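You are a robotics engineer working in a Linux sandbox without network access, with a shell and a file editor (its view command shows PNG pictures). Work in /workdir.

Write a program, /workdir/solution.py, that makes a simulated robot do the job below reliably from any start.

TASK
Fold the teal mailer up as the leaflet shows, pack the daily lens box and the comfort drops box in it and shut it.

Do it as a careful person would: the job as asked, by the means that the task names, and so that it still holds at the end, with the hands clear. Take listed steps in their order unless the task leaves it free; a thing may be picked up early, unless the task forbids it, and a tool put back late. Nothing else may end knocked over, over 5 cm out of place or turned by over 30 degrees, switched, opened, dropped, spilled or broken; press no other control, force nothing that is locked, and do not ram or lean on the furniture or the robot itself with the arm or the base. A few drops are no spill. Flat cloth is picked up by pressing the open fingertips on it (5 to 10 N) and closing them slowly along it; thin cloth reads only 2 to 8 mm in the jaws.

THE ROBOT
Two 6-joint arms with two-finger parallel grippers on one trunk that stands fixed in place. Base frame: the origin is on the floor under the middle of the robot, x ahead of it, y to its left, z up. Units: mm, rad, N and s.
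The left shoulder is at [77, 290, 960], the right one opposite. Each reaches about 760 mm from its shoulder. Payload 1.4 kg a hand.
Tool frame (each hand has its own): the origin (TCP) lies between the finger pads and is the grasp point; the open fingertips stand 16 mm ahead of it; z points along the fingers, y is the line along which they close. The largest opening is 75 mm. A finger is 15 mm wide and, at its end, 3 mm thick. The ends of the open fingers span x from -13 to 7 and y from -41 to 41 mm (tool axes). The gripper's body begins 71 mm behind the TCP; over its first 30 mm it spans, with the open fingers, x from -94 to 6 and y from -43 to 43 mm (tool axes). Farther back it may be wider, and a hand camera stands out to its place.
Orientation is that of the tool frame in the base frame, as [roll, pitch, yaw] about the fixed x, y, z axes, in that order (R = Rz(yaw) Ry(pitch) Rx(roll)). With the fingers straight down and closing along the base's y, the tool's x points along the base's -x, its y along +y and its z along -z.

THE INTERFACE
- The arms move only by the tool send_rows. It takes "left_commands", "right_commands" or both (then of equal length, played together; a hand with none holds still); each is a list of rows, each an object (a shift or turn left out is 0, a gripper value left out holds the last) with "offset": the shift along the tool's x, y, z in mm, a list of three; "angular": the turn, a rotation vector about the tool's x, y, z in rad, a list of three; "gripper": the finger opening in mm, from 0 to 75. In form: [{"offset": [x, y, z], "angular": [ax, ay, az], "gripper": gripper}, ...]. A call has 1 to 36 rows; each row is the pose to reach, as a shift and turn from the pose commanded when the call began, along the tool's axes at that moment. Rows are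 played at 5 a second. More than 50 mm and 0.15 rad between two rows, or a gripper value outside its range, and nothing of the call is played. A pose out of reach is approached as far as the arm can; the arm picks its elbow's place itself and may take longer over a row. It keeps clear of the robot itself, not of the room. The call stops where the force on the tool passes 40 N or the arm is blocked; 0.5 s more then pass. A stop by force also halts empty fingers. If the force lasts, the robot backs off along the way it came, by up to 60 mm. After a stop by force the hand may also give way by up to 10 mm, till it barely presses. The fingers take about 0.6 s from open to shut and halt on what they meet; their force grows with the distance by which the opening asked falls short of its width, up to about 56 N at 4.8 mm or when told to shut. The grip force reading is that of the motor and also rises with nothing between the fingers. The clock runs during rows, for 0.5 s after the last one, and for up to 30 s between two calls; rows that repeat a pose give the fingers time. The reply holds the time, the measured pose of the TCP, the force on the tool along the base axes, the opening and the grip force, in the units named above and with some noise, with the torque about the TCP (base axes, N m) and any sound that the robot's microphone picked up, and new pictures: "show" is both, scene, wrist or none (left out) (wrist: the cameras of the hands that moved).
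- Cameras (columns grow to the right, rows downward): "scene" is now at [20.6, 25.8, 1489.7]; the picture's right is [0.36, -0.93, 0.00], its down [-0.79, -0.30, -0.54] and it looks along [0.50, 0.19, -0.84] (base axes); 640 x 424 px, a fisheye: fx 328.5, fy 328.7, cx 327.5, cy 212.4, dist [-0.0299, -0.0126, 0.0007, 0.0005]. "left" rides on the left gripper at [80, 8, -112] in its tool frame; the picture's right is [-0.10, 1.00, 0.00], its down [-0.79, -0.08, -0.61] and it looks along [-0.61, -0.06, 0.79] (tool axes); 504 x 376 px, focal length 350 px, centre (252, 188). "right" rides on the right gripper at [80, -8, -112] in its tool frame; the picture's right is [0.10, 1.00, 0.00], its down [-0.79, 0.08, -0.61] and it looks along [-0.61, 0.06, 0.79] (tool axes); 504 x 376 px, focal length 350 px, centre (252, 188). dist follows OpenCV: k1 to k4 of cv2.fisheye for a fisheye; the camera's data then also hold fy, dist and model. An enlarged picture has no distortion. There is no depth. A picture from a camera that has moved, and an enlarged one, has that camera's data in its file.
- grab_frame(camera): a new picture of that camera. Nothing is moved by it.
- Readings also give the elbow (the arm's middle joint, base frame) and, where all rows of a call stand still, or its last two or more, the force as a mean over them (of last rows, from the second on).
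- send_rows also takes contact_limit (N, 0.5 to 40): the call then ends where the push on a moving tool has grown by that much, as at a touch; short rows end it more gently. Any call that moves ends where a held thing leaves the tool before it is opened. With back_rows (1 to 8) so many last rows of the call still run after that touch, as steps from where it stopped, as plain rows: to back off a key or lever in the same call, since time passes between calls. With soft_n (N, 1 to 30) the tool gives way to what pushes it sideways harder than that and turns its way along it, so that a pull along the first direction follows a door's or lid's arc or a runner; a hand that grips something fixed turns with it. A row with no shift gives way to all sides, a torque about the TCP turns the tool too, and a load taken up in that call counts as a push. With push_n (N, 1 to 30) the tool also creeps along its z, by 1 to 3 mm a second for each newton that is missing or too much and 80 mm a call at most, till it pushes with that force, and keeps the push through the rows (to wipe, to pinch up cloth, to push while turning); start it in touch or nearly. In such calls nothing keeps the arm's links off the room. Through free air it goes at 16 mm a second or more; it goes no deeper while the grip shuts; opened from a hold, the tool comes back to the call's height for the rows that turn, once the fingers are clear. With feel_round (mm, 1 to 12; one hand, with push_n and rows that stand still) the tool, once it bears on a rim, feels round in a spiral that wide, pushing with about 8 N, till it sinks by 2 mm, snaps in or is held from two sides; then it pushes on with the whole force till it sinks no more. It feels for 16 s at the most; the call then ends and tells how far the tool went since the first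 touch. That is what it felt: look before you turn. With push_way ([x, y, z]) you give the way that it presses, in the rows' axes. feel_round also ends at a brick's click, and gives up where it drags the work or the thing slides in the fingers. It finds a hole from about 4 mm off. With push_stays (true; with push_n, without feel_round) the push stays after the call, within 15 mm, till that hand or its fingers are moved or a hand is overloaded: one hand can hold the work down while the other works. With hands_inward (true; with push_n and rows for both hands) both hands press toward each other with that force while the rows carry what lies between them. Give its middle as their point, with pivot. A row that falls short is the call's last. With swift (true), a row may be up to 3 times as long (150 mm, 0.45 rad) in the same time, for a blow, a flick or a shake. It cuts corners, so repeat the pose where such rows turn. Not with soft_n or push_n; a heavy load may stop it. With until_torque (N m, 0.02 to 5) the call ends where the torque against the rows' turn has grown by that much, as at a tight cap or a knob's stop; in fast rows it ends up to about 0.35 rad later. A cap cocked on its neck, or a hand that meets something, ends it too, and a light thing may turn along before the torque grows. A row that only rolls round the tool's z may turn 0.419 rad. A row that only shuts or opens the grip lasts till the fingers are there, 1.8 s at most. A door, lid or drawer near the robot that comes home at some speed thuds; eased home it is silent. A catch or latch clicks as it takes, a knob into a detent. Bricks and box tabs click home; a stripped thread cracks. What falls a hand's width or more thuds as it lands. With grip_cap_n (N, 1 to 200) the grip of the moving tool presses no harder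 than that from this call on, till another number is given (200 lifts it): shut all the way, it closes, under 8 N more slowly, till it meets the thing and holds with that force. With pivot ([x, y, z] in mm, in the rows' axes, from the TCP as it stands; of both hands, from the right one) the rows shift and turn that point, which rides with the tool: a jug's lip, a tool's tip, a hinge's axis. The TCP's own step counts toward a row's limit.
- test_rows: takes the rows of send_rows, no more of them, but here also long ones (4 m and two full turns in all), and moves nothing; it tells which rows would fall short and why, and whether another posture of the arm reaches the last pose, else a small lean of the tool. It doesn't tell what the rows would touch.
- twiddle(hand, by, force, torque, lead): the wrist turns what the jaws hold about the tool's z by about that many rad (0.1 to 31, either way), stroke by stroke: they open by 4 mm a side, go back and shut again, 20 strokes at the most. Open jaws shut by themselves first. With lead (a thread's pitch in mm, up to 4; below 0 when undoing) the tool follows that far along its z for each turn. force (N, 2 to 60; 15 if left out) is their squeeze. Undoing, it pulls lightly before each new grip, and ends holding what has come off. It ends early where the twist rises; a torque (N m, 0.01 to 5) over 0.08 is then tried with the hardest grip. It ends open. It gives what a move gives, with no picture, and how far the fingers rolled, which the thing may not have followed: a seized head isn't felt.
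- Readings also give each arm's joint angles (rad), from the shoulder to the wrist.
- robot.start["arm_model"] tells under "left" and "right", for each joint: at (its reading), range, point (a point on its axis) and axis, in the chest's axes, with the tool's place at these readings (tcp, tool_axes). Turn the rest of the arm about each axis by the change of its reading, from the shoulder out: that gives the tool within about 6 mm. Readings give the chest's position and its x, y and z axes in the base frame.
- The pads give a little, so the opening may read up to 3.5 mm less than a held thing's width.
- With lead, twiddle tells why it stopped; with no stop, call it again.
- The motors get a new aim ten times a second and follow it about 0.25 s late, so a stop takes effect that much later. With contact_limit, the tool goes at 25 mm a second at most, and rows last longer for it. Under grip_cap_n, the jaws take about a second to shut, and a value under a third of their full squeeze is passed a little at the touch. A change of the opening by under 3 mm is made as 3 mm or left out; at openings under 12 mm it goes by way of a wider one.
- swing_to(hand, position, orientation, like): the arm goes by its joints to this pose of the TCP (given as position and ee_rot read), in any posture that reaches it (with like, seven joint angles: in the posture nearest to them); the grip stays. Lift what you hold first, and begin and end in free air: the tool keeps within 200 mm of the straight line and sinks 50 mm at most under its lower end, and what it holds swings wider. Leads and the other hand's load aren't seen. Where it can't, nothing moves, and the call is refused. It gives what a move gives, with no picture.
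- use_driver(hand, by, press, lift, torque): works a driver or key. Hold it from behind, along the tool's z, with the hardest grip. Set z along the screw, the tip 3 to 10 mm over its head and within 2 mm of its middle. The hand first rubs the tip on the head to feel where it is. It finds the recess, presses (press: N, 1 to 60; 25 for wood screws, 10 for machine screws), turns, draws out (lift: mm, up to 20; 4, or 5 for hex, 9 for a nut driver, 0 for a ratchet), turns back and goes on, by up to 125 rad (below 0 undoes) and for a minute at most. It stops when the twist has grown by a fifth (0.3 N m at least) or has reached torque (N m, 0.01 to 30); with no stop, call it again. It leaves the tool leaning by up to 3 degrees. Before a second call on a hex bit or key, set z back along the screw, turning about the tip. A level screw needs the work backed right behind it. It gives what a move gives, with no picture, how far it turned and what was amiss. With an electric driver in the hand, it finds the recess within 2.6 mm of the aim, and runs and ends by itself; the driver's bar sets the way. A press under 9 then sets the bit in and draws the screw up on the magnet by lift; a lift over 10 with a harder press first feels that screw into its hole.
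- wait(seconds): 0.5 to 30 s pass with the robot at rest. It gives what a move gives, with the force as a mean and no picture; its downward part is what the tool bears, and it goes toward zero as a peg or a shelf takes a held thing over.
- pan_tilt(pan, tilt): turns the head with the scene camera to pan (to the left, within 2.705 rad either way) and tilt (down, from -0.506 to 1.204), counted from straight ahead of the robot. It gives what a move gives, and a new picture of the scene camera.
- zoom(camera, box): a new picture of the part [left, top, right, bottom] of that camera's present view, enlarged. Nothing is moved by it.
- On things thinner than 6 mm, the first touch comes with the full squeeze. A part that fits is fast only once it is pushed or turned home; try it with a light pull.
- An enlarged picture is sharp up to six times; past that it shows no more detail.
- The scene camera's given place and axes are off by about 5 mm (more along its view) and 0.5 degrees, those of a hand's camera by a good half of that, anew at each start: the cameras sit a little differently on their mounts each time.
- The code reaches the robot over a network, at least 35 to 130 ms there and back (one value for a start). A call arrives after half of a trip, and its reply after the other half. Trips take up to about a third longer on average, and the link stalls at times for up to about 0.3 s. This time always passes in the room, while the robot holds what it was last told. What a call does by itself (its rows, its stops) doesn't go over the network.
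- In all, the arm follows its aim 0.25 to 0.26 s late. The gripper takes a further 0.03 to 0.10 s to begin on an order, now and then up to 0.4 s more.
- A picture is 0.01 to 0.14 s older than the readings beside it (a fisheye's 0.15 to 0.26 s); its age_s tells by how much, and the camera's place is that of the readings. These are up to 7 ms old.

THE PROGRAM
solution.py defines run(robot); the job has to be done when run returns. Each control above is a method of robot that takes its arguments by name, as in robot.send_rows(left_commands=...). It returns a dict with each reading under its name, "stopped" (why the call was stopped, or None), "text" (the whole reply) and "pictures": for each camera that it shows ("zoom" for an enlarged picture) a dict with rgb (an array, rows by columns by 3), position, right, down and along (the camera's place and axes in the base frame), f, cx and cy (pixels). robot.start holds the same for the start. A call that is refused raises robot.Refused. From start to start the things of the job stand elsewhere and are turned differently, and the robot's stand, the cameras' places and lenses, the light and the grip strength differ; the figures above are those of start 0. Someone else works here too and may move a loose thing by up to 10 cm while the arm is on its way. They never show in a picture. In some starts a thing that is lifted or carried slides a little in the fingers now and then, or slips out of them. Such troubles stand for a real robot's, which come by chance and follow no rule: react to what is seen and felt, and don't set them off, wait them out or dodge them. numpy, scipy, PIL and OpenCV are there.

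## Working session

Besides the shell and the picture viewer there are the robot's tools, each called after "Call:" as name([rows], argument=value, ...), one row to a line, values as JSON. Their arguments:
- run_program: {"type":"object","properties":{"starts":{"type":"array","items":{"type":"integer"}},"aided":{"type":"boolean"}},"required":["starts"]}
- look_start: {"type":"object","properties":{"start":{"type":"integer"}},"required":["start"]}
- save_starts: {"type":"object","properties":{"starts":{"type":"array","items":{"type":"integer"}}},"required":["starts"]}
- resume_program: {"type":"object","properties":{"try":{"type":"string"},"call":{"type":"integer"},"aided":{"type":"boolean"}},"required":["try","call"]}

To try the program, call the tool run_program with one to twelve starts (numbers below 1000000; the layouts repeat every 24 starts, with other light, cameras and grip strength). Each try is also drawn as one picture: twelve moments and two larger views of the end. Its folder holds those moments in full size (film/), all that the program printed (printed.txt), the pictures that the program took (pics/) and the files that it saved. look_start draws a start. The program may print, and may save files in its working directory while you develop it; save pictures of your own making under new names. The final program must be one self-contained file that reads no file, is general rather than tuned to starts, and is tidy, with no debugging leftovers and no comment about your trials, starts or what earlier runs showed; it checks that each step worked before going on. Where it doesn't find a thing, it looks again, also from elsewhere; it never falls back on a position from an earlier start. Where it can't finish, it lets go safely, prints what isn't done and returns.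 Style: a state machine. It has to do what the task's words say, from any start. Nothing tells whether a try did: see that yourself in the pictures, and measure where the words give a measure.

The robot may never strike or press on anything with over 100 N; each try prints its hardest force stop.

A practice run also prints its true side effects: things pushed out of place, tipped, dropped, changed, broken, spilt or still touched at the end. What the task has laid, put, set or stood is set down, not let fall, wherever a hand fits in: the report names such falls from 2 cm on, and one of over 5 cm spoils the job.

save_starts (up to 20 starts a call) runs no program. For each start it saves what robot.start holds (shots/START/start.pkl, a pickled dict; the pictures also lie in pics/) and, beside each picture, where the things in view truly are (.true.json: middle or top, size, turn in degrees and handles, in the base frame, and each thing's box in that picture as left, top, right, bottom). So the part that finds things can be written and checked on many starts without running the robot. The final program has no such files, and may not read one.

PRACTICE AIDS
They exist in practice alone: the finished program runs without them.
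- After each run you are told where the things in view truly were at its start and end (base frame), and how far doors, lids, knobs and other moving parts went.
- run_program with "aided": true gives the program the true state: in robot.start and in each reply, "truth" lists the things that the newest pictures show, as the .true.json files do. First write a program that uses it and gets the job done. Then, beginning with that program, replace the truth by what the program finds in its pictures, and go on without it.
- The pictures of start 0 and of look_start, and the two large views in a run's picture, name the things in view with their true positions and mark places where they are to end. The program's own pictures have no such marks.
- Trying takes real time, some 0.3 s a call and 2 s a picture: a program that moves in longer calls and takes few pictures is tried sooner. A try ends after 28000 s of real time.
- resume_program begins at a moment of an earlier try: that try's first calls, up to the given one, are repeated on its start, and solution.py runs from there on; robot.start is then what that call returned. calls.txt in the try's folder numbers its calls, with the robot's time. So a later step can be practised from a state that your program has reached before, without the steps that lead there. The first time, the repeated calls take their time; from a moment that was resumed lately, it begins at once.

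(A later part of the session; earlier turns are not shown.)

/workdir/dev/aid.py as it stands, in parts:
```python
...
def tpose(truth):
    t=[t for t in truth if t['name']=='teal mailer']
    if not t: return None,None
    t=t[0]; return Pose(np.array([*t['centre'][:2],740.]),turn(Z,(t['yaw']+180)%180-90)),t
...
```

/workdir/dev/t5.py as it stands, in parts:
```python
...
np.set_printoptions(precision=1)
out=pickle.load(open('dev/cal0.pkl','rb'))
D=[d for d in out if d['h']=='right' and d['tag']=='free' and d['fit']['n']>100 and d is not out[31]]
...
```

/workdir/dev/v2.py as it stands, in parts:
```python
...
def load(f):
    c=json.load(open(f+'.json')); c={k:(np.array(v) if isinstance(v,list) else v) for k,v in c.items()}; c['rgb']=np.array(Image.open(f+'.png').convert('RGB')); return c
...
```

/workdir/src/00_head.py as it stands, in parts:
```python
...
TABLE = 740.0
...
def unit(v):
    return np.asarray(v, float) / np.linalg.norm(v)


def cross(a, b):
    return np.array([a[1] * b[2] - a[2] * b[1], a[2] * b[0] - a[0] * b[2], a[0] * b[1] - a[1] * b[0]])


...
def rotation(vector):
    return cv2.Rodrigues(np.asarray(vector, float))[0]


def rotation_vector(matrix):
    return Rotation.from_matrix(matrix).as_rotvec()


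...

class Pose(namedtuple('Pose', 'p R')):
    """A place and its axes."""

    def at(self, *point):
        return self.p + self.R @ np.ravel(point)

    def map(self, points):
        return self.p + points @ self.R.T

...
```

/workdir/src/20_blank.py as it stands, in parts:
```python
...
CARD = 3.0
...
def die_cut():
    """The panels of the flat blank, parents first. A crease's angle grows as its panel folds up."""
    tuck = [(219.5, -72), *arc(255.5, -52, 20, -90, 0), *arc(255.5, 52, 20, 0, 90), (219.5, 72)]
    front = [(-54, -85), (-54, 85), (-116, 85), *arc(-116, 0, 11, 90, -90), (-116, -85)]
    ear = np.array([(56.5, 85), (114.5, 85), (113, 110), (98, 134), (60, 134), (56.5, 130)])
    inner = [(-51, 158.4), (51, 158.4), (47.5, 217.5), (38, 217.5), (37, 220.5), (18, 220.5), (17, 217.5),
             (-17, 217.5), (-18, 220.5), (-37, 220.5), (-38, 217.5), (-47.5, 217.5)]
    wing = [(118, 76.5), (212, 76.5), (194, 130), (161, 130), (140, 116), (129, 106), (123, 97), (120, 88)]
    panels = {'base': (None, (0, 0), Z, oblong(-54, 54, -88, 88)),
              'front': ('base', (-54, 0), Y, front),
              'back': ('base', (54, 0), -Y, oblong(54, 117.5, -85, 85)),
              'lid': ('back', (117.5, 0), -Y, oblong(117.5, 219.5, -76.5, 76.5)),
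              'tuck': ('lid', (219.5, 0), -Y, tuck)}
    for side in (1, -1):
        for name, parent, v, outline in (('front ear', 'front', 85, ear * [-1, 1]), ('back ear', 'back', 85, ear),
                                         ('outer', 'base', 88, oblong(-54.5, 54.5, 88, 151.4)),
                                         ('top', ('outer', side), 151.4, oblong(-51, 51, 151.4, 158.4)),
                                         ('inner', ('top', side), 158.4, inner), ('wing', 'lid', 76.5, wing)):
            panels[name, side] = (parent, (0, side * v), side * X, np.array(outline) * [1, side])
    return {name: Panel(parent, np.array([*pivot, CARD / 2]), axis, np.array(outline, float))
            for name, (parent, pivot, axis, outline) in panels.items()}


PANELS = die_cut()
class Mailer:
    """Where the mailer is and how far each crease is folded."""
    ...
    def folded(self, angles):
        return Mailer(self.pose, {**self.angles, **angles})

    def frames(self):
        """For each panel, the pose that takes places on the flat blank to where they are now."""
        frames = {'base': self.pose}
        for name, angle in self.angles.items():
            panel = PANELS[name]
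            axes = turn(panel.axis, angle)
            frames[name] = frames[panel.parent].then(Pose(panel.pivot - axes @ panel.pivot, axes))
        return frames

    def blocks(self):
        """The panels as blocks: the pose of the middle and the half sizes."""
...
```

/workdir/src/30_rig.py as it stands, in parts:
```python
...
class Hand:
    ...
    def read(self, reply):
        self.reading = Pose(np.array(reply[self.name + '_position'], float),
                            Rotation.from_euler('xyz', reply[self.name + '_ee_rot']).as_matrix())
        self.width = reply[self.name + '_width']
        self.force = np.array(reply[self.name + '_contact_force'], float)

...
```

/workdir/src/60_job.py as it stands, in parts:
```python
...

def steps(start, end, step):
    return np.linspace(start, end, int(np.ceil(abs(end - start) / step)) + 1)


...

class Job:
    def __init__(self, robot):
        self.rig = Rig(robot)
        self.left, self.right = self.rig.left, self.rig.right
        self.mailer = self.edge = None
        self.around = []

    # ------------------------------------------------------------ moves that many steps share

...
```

View /workdir/pics/all12.png

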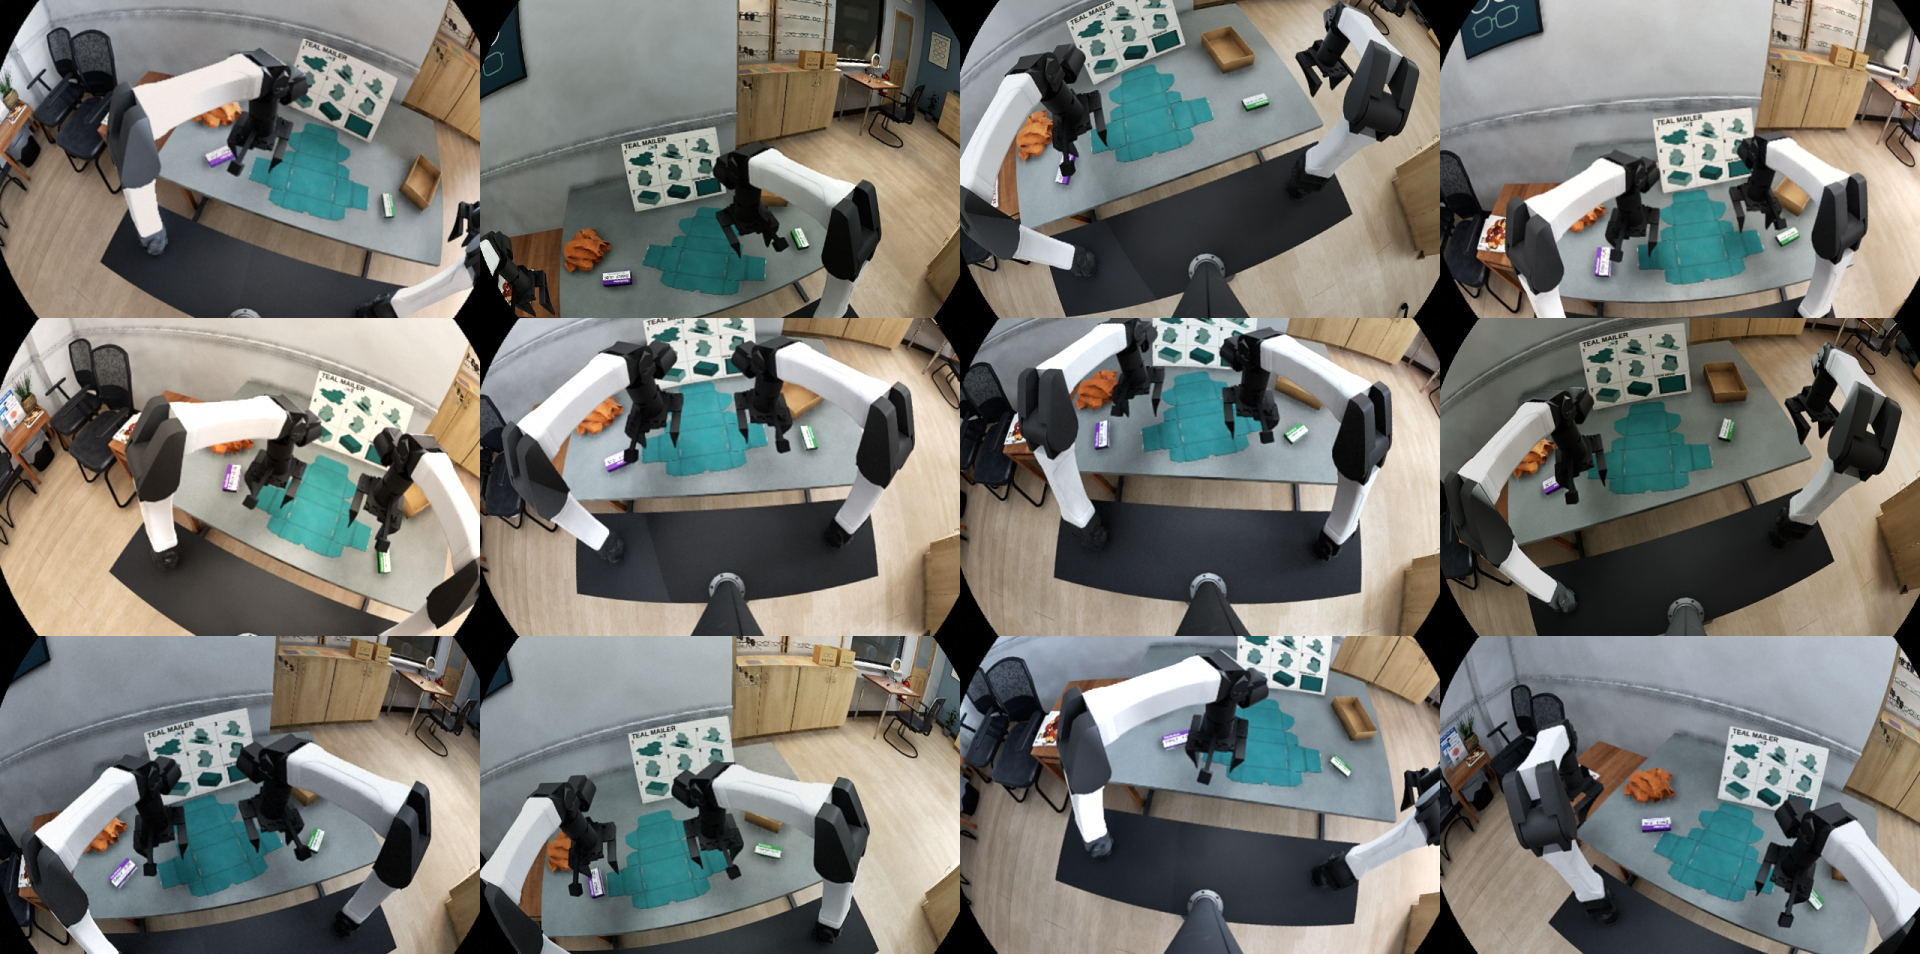

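```bash
cd /workdir; python3 - <<'E'
import pickle,glob,numpy as np,cv2,collections
from PIL import Image
for f in sorted(glob.glob('runs/*/log.pkl')):
    L=pickle.load(open(f,'rb'))
    if isinstance(L,list) and L and 'tag' in L[0]: print(f[5:8],len(L),L[0]['pic']['rgb'].shape,round(L[0]['pic']['f']),'st' if 'state' in L[0] else '',sum(x['tag']=='look' for x in L),end=' | ')
L=pickle.load(open('runs/048_start0/log.pkl','rb')); print({k:v for k,v in L[0]['pic'].items() if k!='rgb'}); print([x['tag'] for x in L])
E
```

```text
Traceback (most recent call last):
  File "<stdin>", line 5, in <module>
ValueError: The truth value of an array with more than one element is ambiguous. Use a.any() or a.all()
```

```bash
cd /workdir; python3 - <<'E'
import pickle,glob,numpy as np,cv2,collections
from PIL import Image
for f in sorted(glob.glob('runs/*/log.pkl')):
    L=pickle.load(open(f,'rb'))
    if isinstance(L,list) and L and isinstance(L[0],dict) and 'tag' in L[0] and 'pic' in L[0]: print(f[5:8],len(L),L[0]['pic']['rgb'].shape[:2],round(L[0]['pic']['f']),'st' if 'state' in L[0] else '',sum(x['tag']=='look' for x in L),end=' | ')
L=pickle.load(open('runs/048_start0/log.pkl','rb')); print({k:v for k,v in L[0]['pic'].items() if k!='rgb'}); print([x['tag'] for x in L])
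E
```

```text
021 9 (640, 640) 730  6 | 022 17 (640, 640) 730  9 | 023 11 (640, 640) 729  3 | 024 11 (640, 640) 729  3 | 025 3 (640, 640) 729  1 | 026 18 (640, 640) 729  4 | 027 19 (640, 640) 729  3 | 028 7 (640, 640) 965  2 | 029 10 (640, 640) 965  3 | 030 11 (640, 640) 965  1 | 031 7 (640, 640) 835  2 | 032 13 (640, 640) 1044  2 | 033 7 (640, 640) 835  2 | 034 22 (640, 640) 896  6 | 035 12 (640, 640) 1044  3 | 036 12 (640, 640) 1044  4 | 037 7 (640, 640) 1044  3 | 038 12 (640, 640) 1044  5 | 039 16 (640, 640) 1044 st 4 | 041 16 (640, 640) 1052 st 2 | 042 9 (640, 640) 1052 st 0 | 043 11 (640, 640) 1052 st 2 | 044 10 (640, 640) 1052 st 0 | 045 7 (640, 640) 1052 st 0 | 046 8 (640, 640) 1052 st 0 | 047 11 (640, 640) 903 st 3 | 048 34 (640, 640) 691 st 8 | 049 12 (376, 504) 350 st 0 | 050 13 (640, 640) 1052 st 0 | 051 13 (640, 640) 1052 st 1 | {'position': array([  14.1,   -6.2, 1479.7]), 'right': array([-1.002e-01, -9.950e-01, -1.000e-04]), 'down': array([-0.9088,  0.0915, -0.4071]), 'along': array([ 0.4051, -0.0407, -0.9134]), 'f': 690.7, 'cx': 361.8, 'cy': 395.8, 'age_s': 0.259}
['look', 'opened', 'lid', 'look', 'gripped', 'over', 'down', 'gripped', 'over', 'down', 'packed', 'look', 'look', '20', 'over', 'sprung', 'look', 'look', '20', 'over', 'sprung', 'look', 'pinched', 'bent', 'up', 'look', 'ready', '10,95', '30,95', '47,95', '51,110', '61,110', '66,103', 'err']
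```

```bash
cd /workdir; cat > dev/v1.py <<'E'
import pickle,numpy as np,cv2,sys
from PIL import Image
def get(run,tag,i=0): return [x for x in pickle.load(open(f'runs/{run}_start0/log.pkl','rb')) if x['tag']==tag][i]
for r in ('022','026','027','034','039','047'): print(r,[x['tag'] for x in pickle.load(open(f'runs/{r}_start0/log.pkl','rb'))])
rows=[]
for x in (get('026','look',0),get('027','look',-1),get('048','look',0),get('048','ready')):
    f=cv2.GaussianBlur(x['pic']['rgb'].astype(np.float32),(0,0),0.7)[90:570,80:560]
    mx,mn=f.max(2),f.min(2); g=(mx-mn<0.2*mx)&(mx>60)&(mx<220); w=np.median(f[g],0); f=f/w; print(w)
    T=np.minimum(f[...,1],f[...,2]*1.1)-f[...,0]
    hue=T/(f[...,1]+0.06)
    c=lambda a:np.repeat(np.clip(a*255,0,255).astype(np.uint8)[...,None],3,2)
    rows.append(np.vstack([np.clip(255*(f/1.3)**0.7,0,255).astype(np.uint8),c(hue*1.1+0.1)]))
Image.fromarray(np.hstack(rows)).save('pics/s.png')
E
python3 dev/v1.py
```

```text
022 ['look', 'look', 'look', 'look', 'look', 'look', 'tipped', 'under', 'look', 'pressed', 'rolled', 'back', 'look', 'behind', 'over', 'sprung', 'look']
026 ['look', 'hooked', 'over', 'sprung', 'look', 'behind', 'over', 'sprung', 'look', 'back ear', '60', 'over', 'sprung', 'front ear', '60', 'over', 'sprung', 'look']
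027 ['look', 'over', 'sprung', 'over', 'sprung', 'over', 'sprung', 'over', 'sprung', 'look', 'under', 'down', '90', '180', '215', '250', 'squeezed', 'open', 'look']
034 ['look', 'look', 'behind', 'over', 'sprung', 'behind', 'over', 'sprung', 'look', 'look', 'behind', 'over', 'sprung', 'behind', 'over', 'sprung', 'look', 'under', 'look', '180', '215', 'err']
039 ['look', 'under', 'look', 'look', 'look', '250', 'moved', 'cap7', 'cap12', 'cap17', 'down', 'cap23', 'cap30', 'down', 'cap40', 'open']
047 ['look', 'under', 'look', '90', '180', '215', '250', 'shut', 'pressed', 'look', 'end']
[112.27781 119.9301  122.36867]
[123.57684 130.7265  132.33463]
[ 93.83095  100.487595 102.681564]
[ 94.43767 101.34375 103.4921 ]
```

View /workdir/pics/s.png

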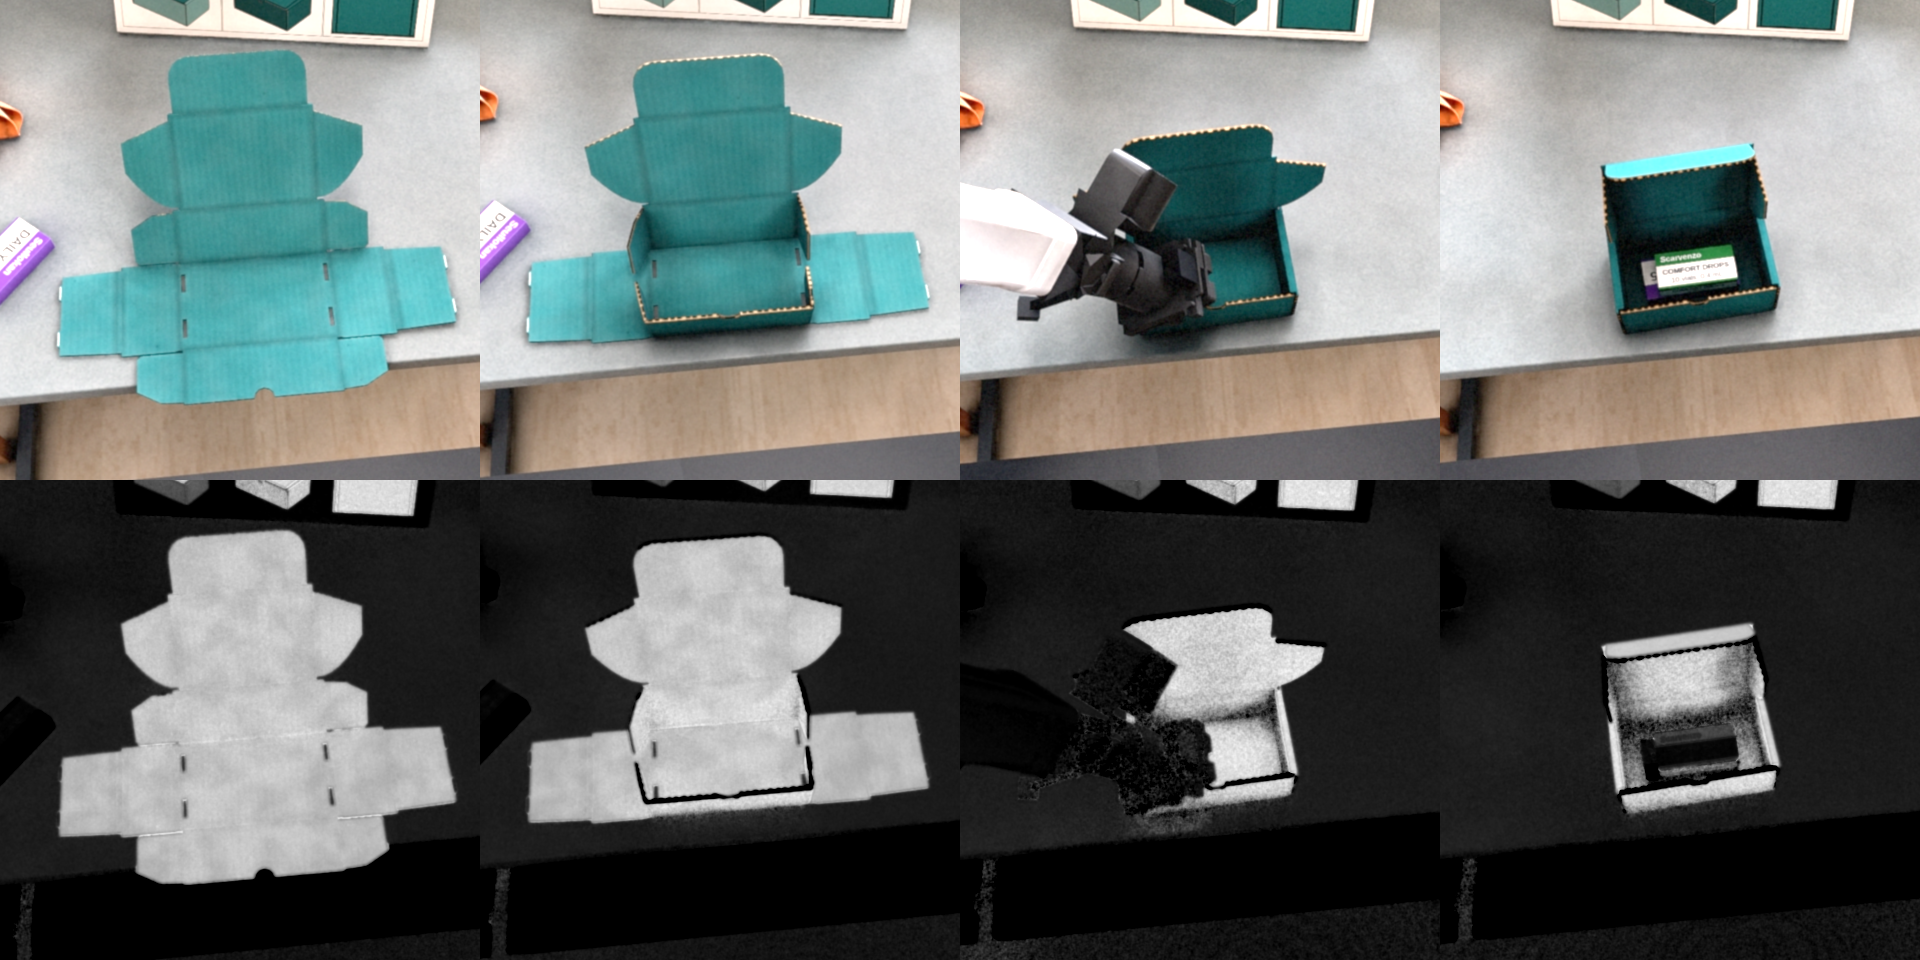

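```bash
cd /workdir; python3 - <<'E'
s=open('src/20_blank.py').read()
s=s.replace('''    inner = [(-51, 158.4), (51, 158.4), (47.5, 217.5), (38, 217.5), (37, 220.5), (18, 220.5), (17, 217.5),
             (-17, 217.5), (-18, 220.5), (-37, 220.5), (-38, 217.5), (-47.5, 217.5)]
''','''    inner = [(-51, 158.4), (51, 158.4), (47.5, 217.5), (-47.5, 217.5)]
''')
s=s.replace('''    def frames(self):''','''    def nudged(self, change, creases=()):
        """The mailer shifted (mm), turned about its origin (degrees) and with some creases folded further."""
        pose = Pose(self.pose.p + change[:3], rotation(np.radians(change[3:6])) @ self.pose.R)
        return Mailer(pose, {**self.angles, **{name: self.angles[name] + by for name, by in zip(creases, change[6:])}})

    def frames(self):''')
open('src/20_blank.py','w').write(s)
E
cat > src/40_vision.py <<'E'
# ---------------------------------------------------------------- seeing

MAP_CORNER = np.array([-120, -222])


def panel_map():
    """For each square millimetre of the flat blank, the index of its panel, or -1."""
    labels = np.full((444, 400), -1, np.int16)
    for index, panel in enumerate(PANELS.values()):
        cv2.fillPoly(labels, [np.round((panel.outline - MAP_CORNER) * 16).astype(np.int32)], index, shift=4)
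    return labels


PANEL_MAP = panel_map()


def panel_at(points):
    columns, rows = np.clip(np.round(points[..., :2] - MAP_CORNER), 0, (399, 443)).astype(int).T
    return PANEL_MAP[rows, columns].T


def rim_pieces(length=6.0):
    """The panels' rims in short pieces: panel, middle, half its run, the way out, and whether it is a cut edge."""
    pieces = []
    for index, panel in enumerate(PANELS.values()):
        sense = np.sign(cv2.contourArea(panel.outline.astype(np.float32), oriented=True))
        for a, b in zip(panel.outline, np.roll(panel.outline, -1, axis=0)):
            count = max(1, round(np.linalg.norm(b - a) / length))
            run = np.array([*(b - a) / count, 0])
            out = sense * unit(cross(run, Z))
            for middle in np.array([*a, CARD / 2]) + run * (np.arange(count)[:, None] + 0.5):
                pieces.append((index, middle, run / 2, out, panel_at(middle + 1.2 * out) in (-1, index)))
    return [np.array(column) for column in zip(*pieces)]


RIM_PANEL, RIM_MIDDLE, RIM_RUN, RIM_OUT, RIM_CUT = rim_pieces()


def sample(image, pixels):
    pixels = pixels.astype(np.float32).reshape(len(pixels), -1, 2)
    return cv2.remap(image, pixels, None, cv2.INTER_LINEAR, borderMode=cv2.BORDER_REPLICATE)


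def fill(image, polygons, value):
    for polygon in np.round(np.clip(polygons, -4000, 4000) * 16).astype(np.int32):
        cv2.fillPoly(image, [polygon], value, shift=4)


class Picture:
    """A picture without distortion, with its colours taken relative to the grey table."""

    def __init__(self, data, pose):
        self.pose, self.f, self.centre = pose, data['f'], np.array([data['cx'], data['cy']])
        rgb = cv2.GaussianBlur(data['rgb'].astype(np.float32), (0, 0), 0.7)
        self.clear = np.ones(rgb.shape[:2], np.float32)
        grid = np.mgrid[0:rgb.shape[1]:8, 0:rgb.shape[0]:8].reshape(2, -1).T
        colours, ahead = rgb[grid[:, 1], grid[:, 0]], self.on_level(grid, TABLE)[:, 0]
        grey = (colours.min(1) > 0.6 * colours.max(1)) & (colours.min(1) > 45) & (ahead > 310) & (ahead < 750)
        self.rgb = rgb / (np.median(colours[grey], axis=0) if grey.sum() > 50 else np.float32(rgb.mean()))
        red, green, blue = cv2.split(self.rgb)
        self.teal = np.clip((np.minimum(green, 1.1 * blue) - red) / (green + 0.06) / 0.65, 0, 1)

    def project(self, points):
        local = self.pose.local(points)
        return self.centre + self.f * local[..., :2] / np.maximum(local[..., 2:], 1)

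    def on_level(self, pixels, height):
        """Where the rays through some pixels come to a height."""
        rays = np.append((pixels - self.centre) / self.f, np.ones_like(pixels[..., :1]), axis=-1) @ self.pose.R.T
        return self.pose.p + rays * (height - self.pose.p[2]) / np.minimum(rays[..., 2:], -1e-3)

    def blank_out(self, centres, radii):
        """Marks what some balls may hide."""
        for pixel, depth, radius in zip(self.project(centres), self.pose.local(centres)[:, 2], radii):
            if depth > 2 * radius + 10:
                cv2.circle(self.clear, pixel.astype(int).tolist(), int(self.f * radius / depth + 6), 0, -1)


class Sight:
    """How the mailer would look in a picture: teal but for its cut edges."""

    def __init__(self, mailer, picture):
        self.picture, self.frames = picture, list(mailer.frames().values())
        self.origins, self.axes = (np.array(column) for column in zip(*self.frames))
        self.middle, self.run, self.out, self.normal = (
            np.einsum('nij,nj->ni', self.axes[RIM_PANEL], vectors) for vectors in (RIM_MIDDLE, RIM_RUN, RIM_OUT, RIM_OUT * 0 + Z))
        self.middle += self.origins[RIM_PANEL]

    def in_view(self, points):
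        """Which of the points on the rims no other panel hides."""
        eye = self.picture.pose.p
        eyes, rays = ((eye - self.origins)[:, None] @ self.axes), (points - eye) @ self.axes
        share = (CARD / 2 - eyes[..., 2]) / np.where(rays[..., 2] == 0, 1e-9, rays[..., 2])
        panels = np.arange(len(PANELS))[:, None]
        crossed = (panel_at(eyes + rays * share[..., None]) == panels) & (share > 0) & (share < 0.996)
        return ~(crossed & (panels != RIM_PANEL)).any(0)

    def facing(self, directions):
        return ((self.picture.pose.p - self.middle) * directions).sum(1) > 0

    def image(self):
        image = np.zeros(self.picture.teal.shape, np.float32)
        for frame, panel in zip(self.frames, PANELS.values()):
            faces = [np.insert(panel.outline, 2, level, axis=1) for level in (0, CARD)]
            fill(image, self.picture.project(frame.map(np.array(faces))), 1)
        shown = RIM_CUT & self.facing(self.out) & self.in_view(self.middle)
        sides = [self.middle + along * self.run + up * self.normal for along, up in ((1, 1), (1, -1), (-1, -1), (-1, 1))]
        fill(image, self.picture.project(np.stack(sides, axis=1)[shown]), 0)
        return image

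    def borders(self):
        """Where teal should end: panels, places on the flat blank, and the way out of the teal in the picture."""
        image, picture, found = self.image(), self.picture, []
        for face in (1, -1):
            points = self.middle + face * CARD / 2 * self.normal
            pixels = picture.project(points)
            run = picture.project(points + self.run) - pixels
            length = np.linalg.norm(run, axis=1, keepdims=True) + 1e-9
            across = run[:, ::-1] * [1, -1] / length
            step = sample(image, pixels - 1.8 * across) - sample(image, pixels + 1.8 * across)
            inside = ((pixels > 3) & (pixels < np.array(image.shape[::-1]) - 4)).all(1)
            keep = ((np.abs(step) > 0.6) & (length > 0.7) & (sample(picture.clear, pixels) > 0.99))[:, 0] & inside
            keep &= (self.facing(face * self.normal) | self.facing(self.out)) & self.in_view(points)
            found.append((RIM_PANEL[keep], RIM_MIDDLE[keep] + face * CARD / 2 * Z, (across * np.sign(step))[keep]))
        return [np.concatenate(column) for column in zip(*found)]


def nearest_fall(image, pixels, ways, reach):
    """How far along each way the image falls most steeply, and by how much."""
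    offsets = np.arange(-reach - 1, reach + 1.1, 0.5)
    profiles = sample(image, pixels[:, None] + offsets[:, None] * ways[:, None])
    falls, offsets, rows = profiles[:, :-4] - profiles[:, 4:], offsets[2:-2], np.arange(len(pixels))
    best = np.clip(np.argmax(falls * (1 - 0.4 * np.abs(offsets) / reach), axis=1), 1, len(offsets) - 2)
    before, top, after = (falls[rows, best + k] for k in (-1, 0, 1))
    return offsets[best] + 0.5 * np.clip(0.5 * (before - after) / np.minimum(before - 2 * top + after, -1e-3), -1, 1), top


def locate(mailer, picture, reach, turns):
    """The mailer slid by up to some pixels, and turned by one of some angles, to where it covers most teal."""
    def small(image):
        return cv2.resize(image, None, fx=0.25, fy=0.25, interpolation=cv2.INTER_AREA)

    evidence, choices = np.pad(small((2 * picture.teal - 1) * picture.clear), reach // 4), []
    for angle in turns:
        turned = mailer.nudged(np.array([0, 0, 0, 0, 0, angle]))
        _, score, _, place = cv2.minMaxLoc(cv2.matchTemplate(evidence, small(Sight(turned, picture).image()), cv2.TM_CCORR))
        choices.append((score, angle, 4 * (np.array(place) - reach // 4)))
    _, angle, shift = max(choices, key=lambda choice: choice[0])
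    middle = np.mean([block[0].p for block in mailer.blocks()], axis=0)
    return mailer.nudged(np.array([*picture.on_level(picture.project(middle) + shift, middle[2]) - middle, 0, 0, angle]))


def scan_creases(mailer, picture, spans):
    """Tries each crease of {name: (least, most)} over its span, in turn, and keeps the angle that fits best."""
    evidence = cv2.GaussianBlur((2 * picture.teal - 1) * picture.clear, (0, 0), 1.5) * (800 / picture.f) ** 2
    for name, span in spans.items():
        choices = [mailer.folded({name: angle}) for angle in steps(*span, 3.5)]
        mailer = max(choices, key=lambda choice, was=mailer.angles[name]: (
            np.vdot(Sight(choice, picture).image(), evidence) - 1.5 * abs(choice.angles[name] - was)))
    return mailer


def refine(mailer, picture, creases, leeway, reaches):
    """Draws the mailer's borders on to the picture's. Returns it, and the share of its borders that were found."""
    change, leeway = np.zeros(6 + len(creases)), np.array([*leeway, *[6.0] * len(creases)])
    for reach in reaches:
        panels, places, ways = Sight(mailer.nudged(change, creases), picture).borders()
        if len(panels) < 20:
            return mailer, 0.0

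        def pixels(change):
            origins, axes = (np.array(column)[panels] for column in zip(*mailer.nudged(change, creases).frames().values()))
            return picture.project(origins + np.einsum('nij,nj->ni', axes, places))

        here = pixels(change)
        gaps, falls = nearest_fall(picture.teal, here, ways, reach)
        slopes = np.column_stack([((pixels(change + 0.1 * e) - here) * ways).sum(1) / 0.1 for e in np.eye(len(change))])
        step, scale = np.zeros(len(change)), max(reach / 4, 0.7)
        for _ in range(5):
            weights = (falls > 0.15) / (scale ** 2 + (gaps - slopes @ step) ** 2) / 4
            step = np.linalg.solve(slopes.T * weights @ slopes + np.diag(leeway ** -2.0), slopes.T * weights @ gaps - change / leeway ** 2)
        change = change + step
    return mailer.nudged(change, creases), np.mean((falls > 0.15) & (np.abs(gaps - slopes @ step) < 2))


E
python3 - <<'E'
s=open('/workdir/src/60_job.py').read()
i=s.index("def steps("); j=s.index("class Job:")
helpers=s[i:j]
open('/workdir/src/60_job.py','w').write(s[:i]+s[j:])
h=open('/workdir/src/00_head.py').read()
h=h.replace("class Pose(",helpers+"class Pose(")
open('/workdir/src/00_head.py','w').write(h)
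E
cat > dev/load.py <<'E'
import glob,pickle,time,sys,os
os.environ['OMP_NUM_THREADS']='1'
exec(''.join(open(f).read() for f in sorted(glob.glob('/workdir/src/[0-8]*.py')))+open('/workdir/dev/aid.py').read())
from PIL import Image
def log(run): return pickle.load(open(glob.glob(f'/workdir/runs/{run}*/log.pkl')[0],'rb'))
def given(d): return Pose(np.array(d['position'],float),Rotation.from_matrix(np.column_stack([d['right'],d['down'],d['along']])).as_matrix())
def overlay(m,p,crop=True,size=480):
    im=np.clip(255*(p.rgb/1.3)**0.7,0,255).astype(np.uint8); im=(im*(0.6+0.4*p.clear[...,None])).astype(np.uint8)
    pa,pl,w=Sight(m,p).borders(); F=list(m.frames().values()); px=p.project(np.array([F[k].at(x) for k,x in zip(pa,pl)]))
    c=(px.min(0)+px.max(0))/2; h=(px.max(0)-px.min(0)).max()/2+25; k=size/2/h
    im=cv2.warpAffine(im,np.array([[k,0,size/2-k*c[0]],[0,k,size/2-k*c[1]]]),(size,size))
    for q in (px-c)*k+size/2: cv2.circle(im,(int(q[0]*8),int(q[1]*8)),8,(255,0,0),-1,cv2.LINE_AA,3)
    return im
def grid(ims,cols=4,name='/workdir/pics/s.png'):
    ims=ims+[ims[0]*0]*(-len(ims)%cols); Image.fromarray(np.vstack([np.hstack(ims[i:i+cols]) for i in range(0,len(ims),cols)])).save(name)
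E
cat > dev/v2.py <<'E'
exec(open('/workdir/dev/load.py').read())
x=log('026')[0]; p=Picture(x['pic'],given(x['pic'])); t=time.time(); T=tpose(x['truth'])[0]
m=locate(Mailer(Pose(np.array([430,30,740.]),np.eye(3))),p,160,steps(-45,45,5)); print(m.pose.p,time.time()-t)
m,q=refine(m,p,[],[20,20,6,.6,.6,10],(16,10,6,4,3,3)); print(m.pose.p,T.p,np.degrees(rotation_vector(m.pose.R@T.R.T)),q,time.time()-t)
t=time.time(); [Sight(m,p).image() for _ in range(20)]; print((time.time()-t)/20)
print([ (k,v) for k,v in [t for t in x['truth'] if t['name']=='teal mailer'][0].items()])
grid([overlay(m,p,size=900)],1)
E
python3 dev/v2.py
```

```text
[378.6   0.9 740. ] 0.09709405899047852
[377.6   0.7 742.8] [382.  -1. 740.] [ 0.1  0.2 -0.3] 0.6295264623955432 0.14486122131347656
0.003701663017272949
[('name', 'teal mailer'), ('centre', [382.0, -1.0, 741.0]), ('size', [176.0, 108.0, 3.0]), ('yaw', -90.0), ('tilt', 0), ('foot_top_z', [740.0, 743.0])]
```

View /workdir/pics/s.png

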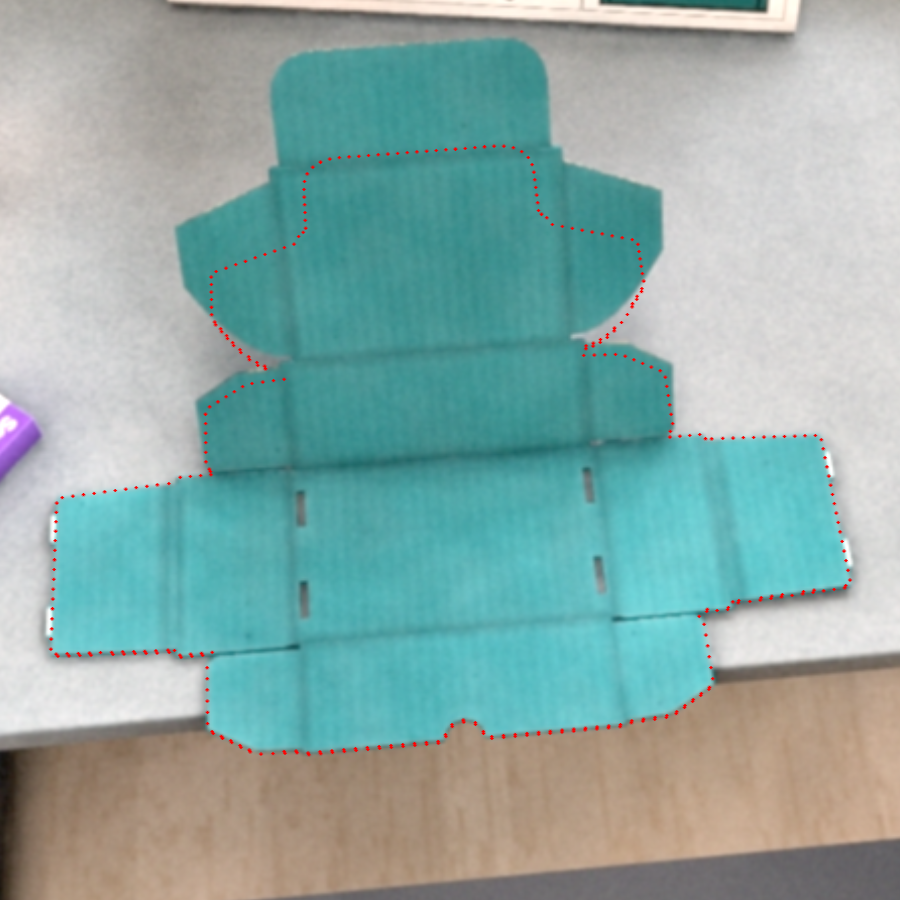

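```bash
cd /workdir; cat > dev/v3.py <<'E'
exec(open('/workdir/dev/load.py').read())
# scene camera fix from flat looks
R=[]
for run in ('021','022'):
  for x in log(run)[:6]:
    if x['tag']!='look': continue
    p=Picture(x['pic'],given(x['pic'])); T=tpose(x['truth'])[0]
    m,q=refine(Mailer(T),p,[],[20,20,8,.6,.6,10],(16,10,6,4,3,3)); print(run,q,m.pose.p-T.p,np.degrees(rotation_vector(m.pose.R@T.R.T)).round(2).tolist())
    R.append((m.pose,T))
x=log('022')[0]; p=Picture(x['pic'],given(x['pic'])); m,q=refine(Mailer(tpose(x['truth'])[0]),p,[],[20,20,8,.6,.6,10],(16,10,6,4,3,3))
dR=rotation(np.mean([rotation_vector(T.R@M.R.T) for M,T in R],0)); dp=np.mean([T.p-dR@M.p for M,T in R],0); pickle.dump((dp,dR),open('/workdir/dev/fix0.pkl','wb'))
im=overlay(m,p,size=1400); grid([im[700:1400,0:700],im[700:1400,700:1400]],2)
E
python3 dev/v3.py
```

```text
021 0.98005698005698 [-5.7  2.3  1.1] [0.16, -0.05, -0.41]
021 0.9913793103448276 [-5.2  2.6  1.1] [0.22, -0.08, -0.33]
021 0.7570621468926554 [-4.7  2.1  2.4] [0.2, 0.15, 0.15]
021 0.7857142857142857 [-4.6  2.   2.2] [0.22, 0.09, 0.14]
021 0.9943977591036415 [-4.6  2.1  1.8] [0.24, 0.01, 0.13]
022 0.9836512261580381 [-5.9  2.3  1.2] [0.21, -0.05, -0.4]
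022 0.9943181818181818 [-5.4  2.7  1.1] [0.22, -0.09, -0.32]
022 0.7472527472527473 [-4.   2.3  2.4] [0.25, 0.12, -0.24]
022 0.7839335180055401 [-4.7  2.2  2.1] [0.18, 0.09, -0.52]
022 0.7749287749287749 [-4.4  2.   2.3] [0.14, 0.13, 0.23]
022 0.9918032786885246 [-4.3  2.   1.8] [0.25, 0.02, 0.27]
```

View /workdir/pics/s.png

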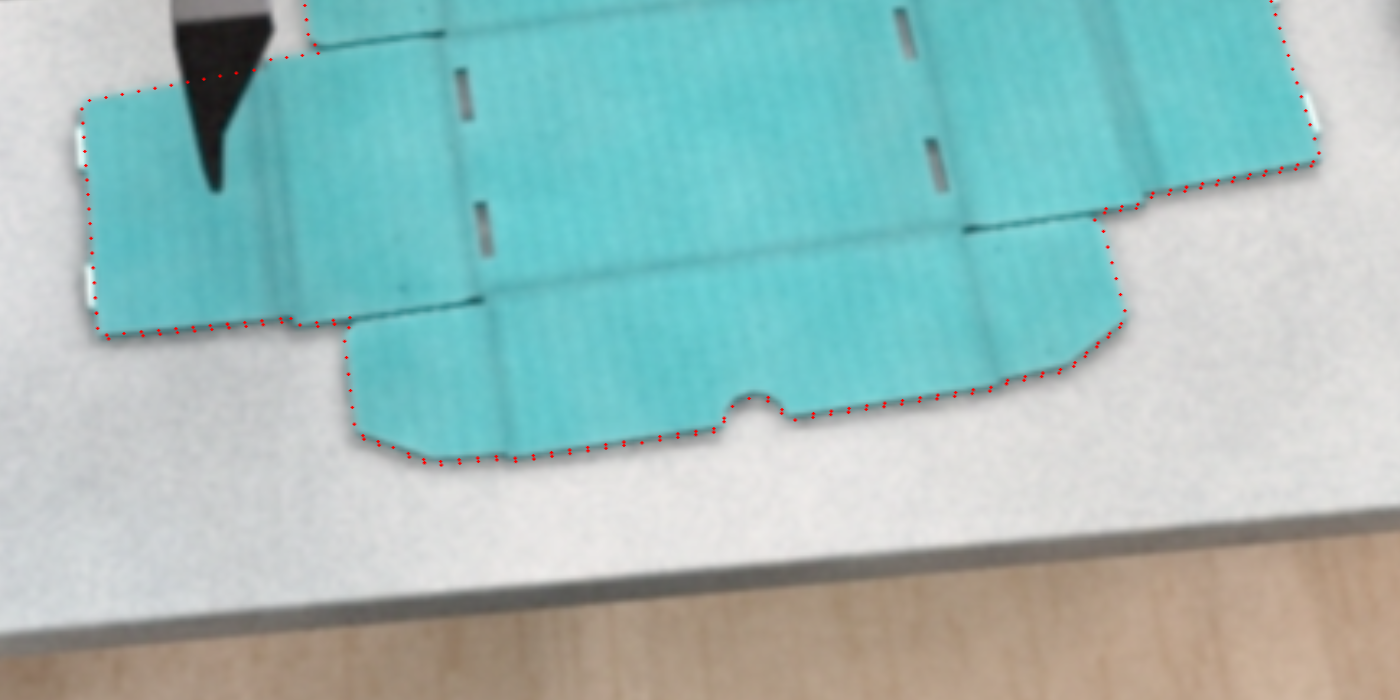

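```bash
cd /workdir; cat > dev/v4.py <<'E'
exec(open('/workdir/dev/load.py').read())
out=pickle.load(open('dev/cal0.pkl','rb')); print(len(out),out[0].keys()); ims=[]
for i in (0,8,20,30,40,46):
    d=out[i]; p=Picture(d['pic'],given(d['pic'])); ims.append(np.vstack([d['pic']['rgb'],np.repeat((p.teal*255).astype(np.uint8)[...,None],3,2)]))
L=log('049'); 
for x in L[:2]:
    p=Picture(x['pic'],given(x['pic'])); ims.append(np.vstack([x['pic']['rgb'],np.repeat((p.teal*255).astype(np.uint8)[...,None],3,2)]))
grid(ims)
E
python3 dev/v4.py
```

```text
48 dict_keys(['h', 'tag', 'pic', 'cmd', 'meas', 'q', 'F', 'M', 'w', 'o', 'Mf', 'fit'])
```

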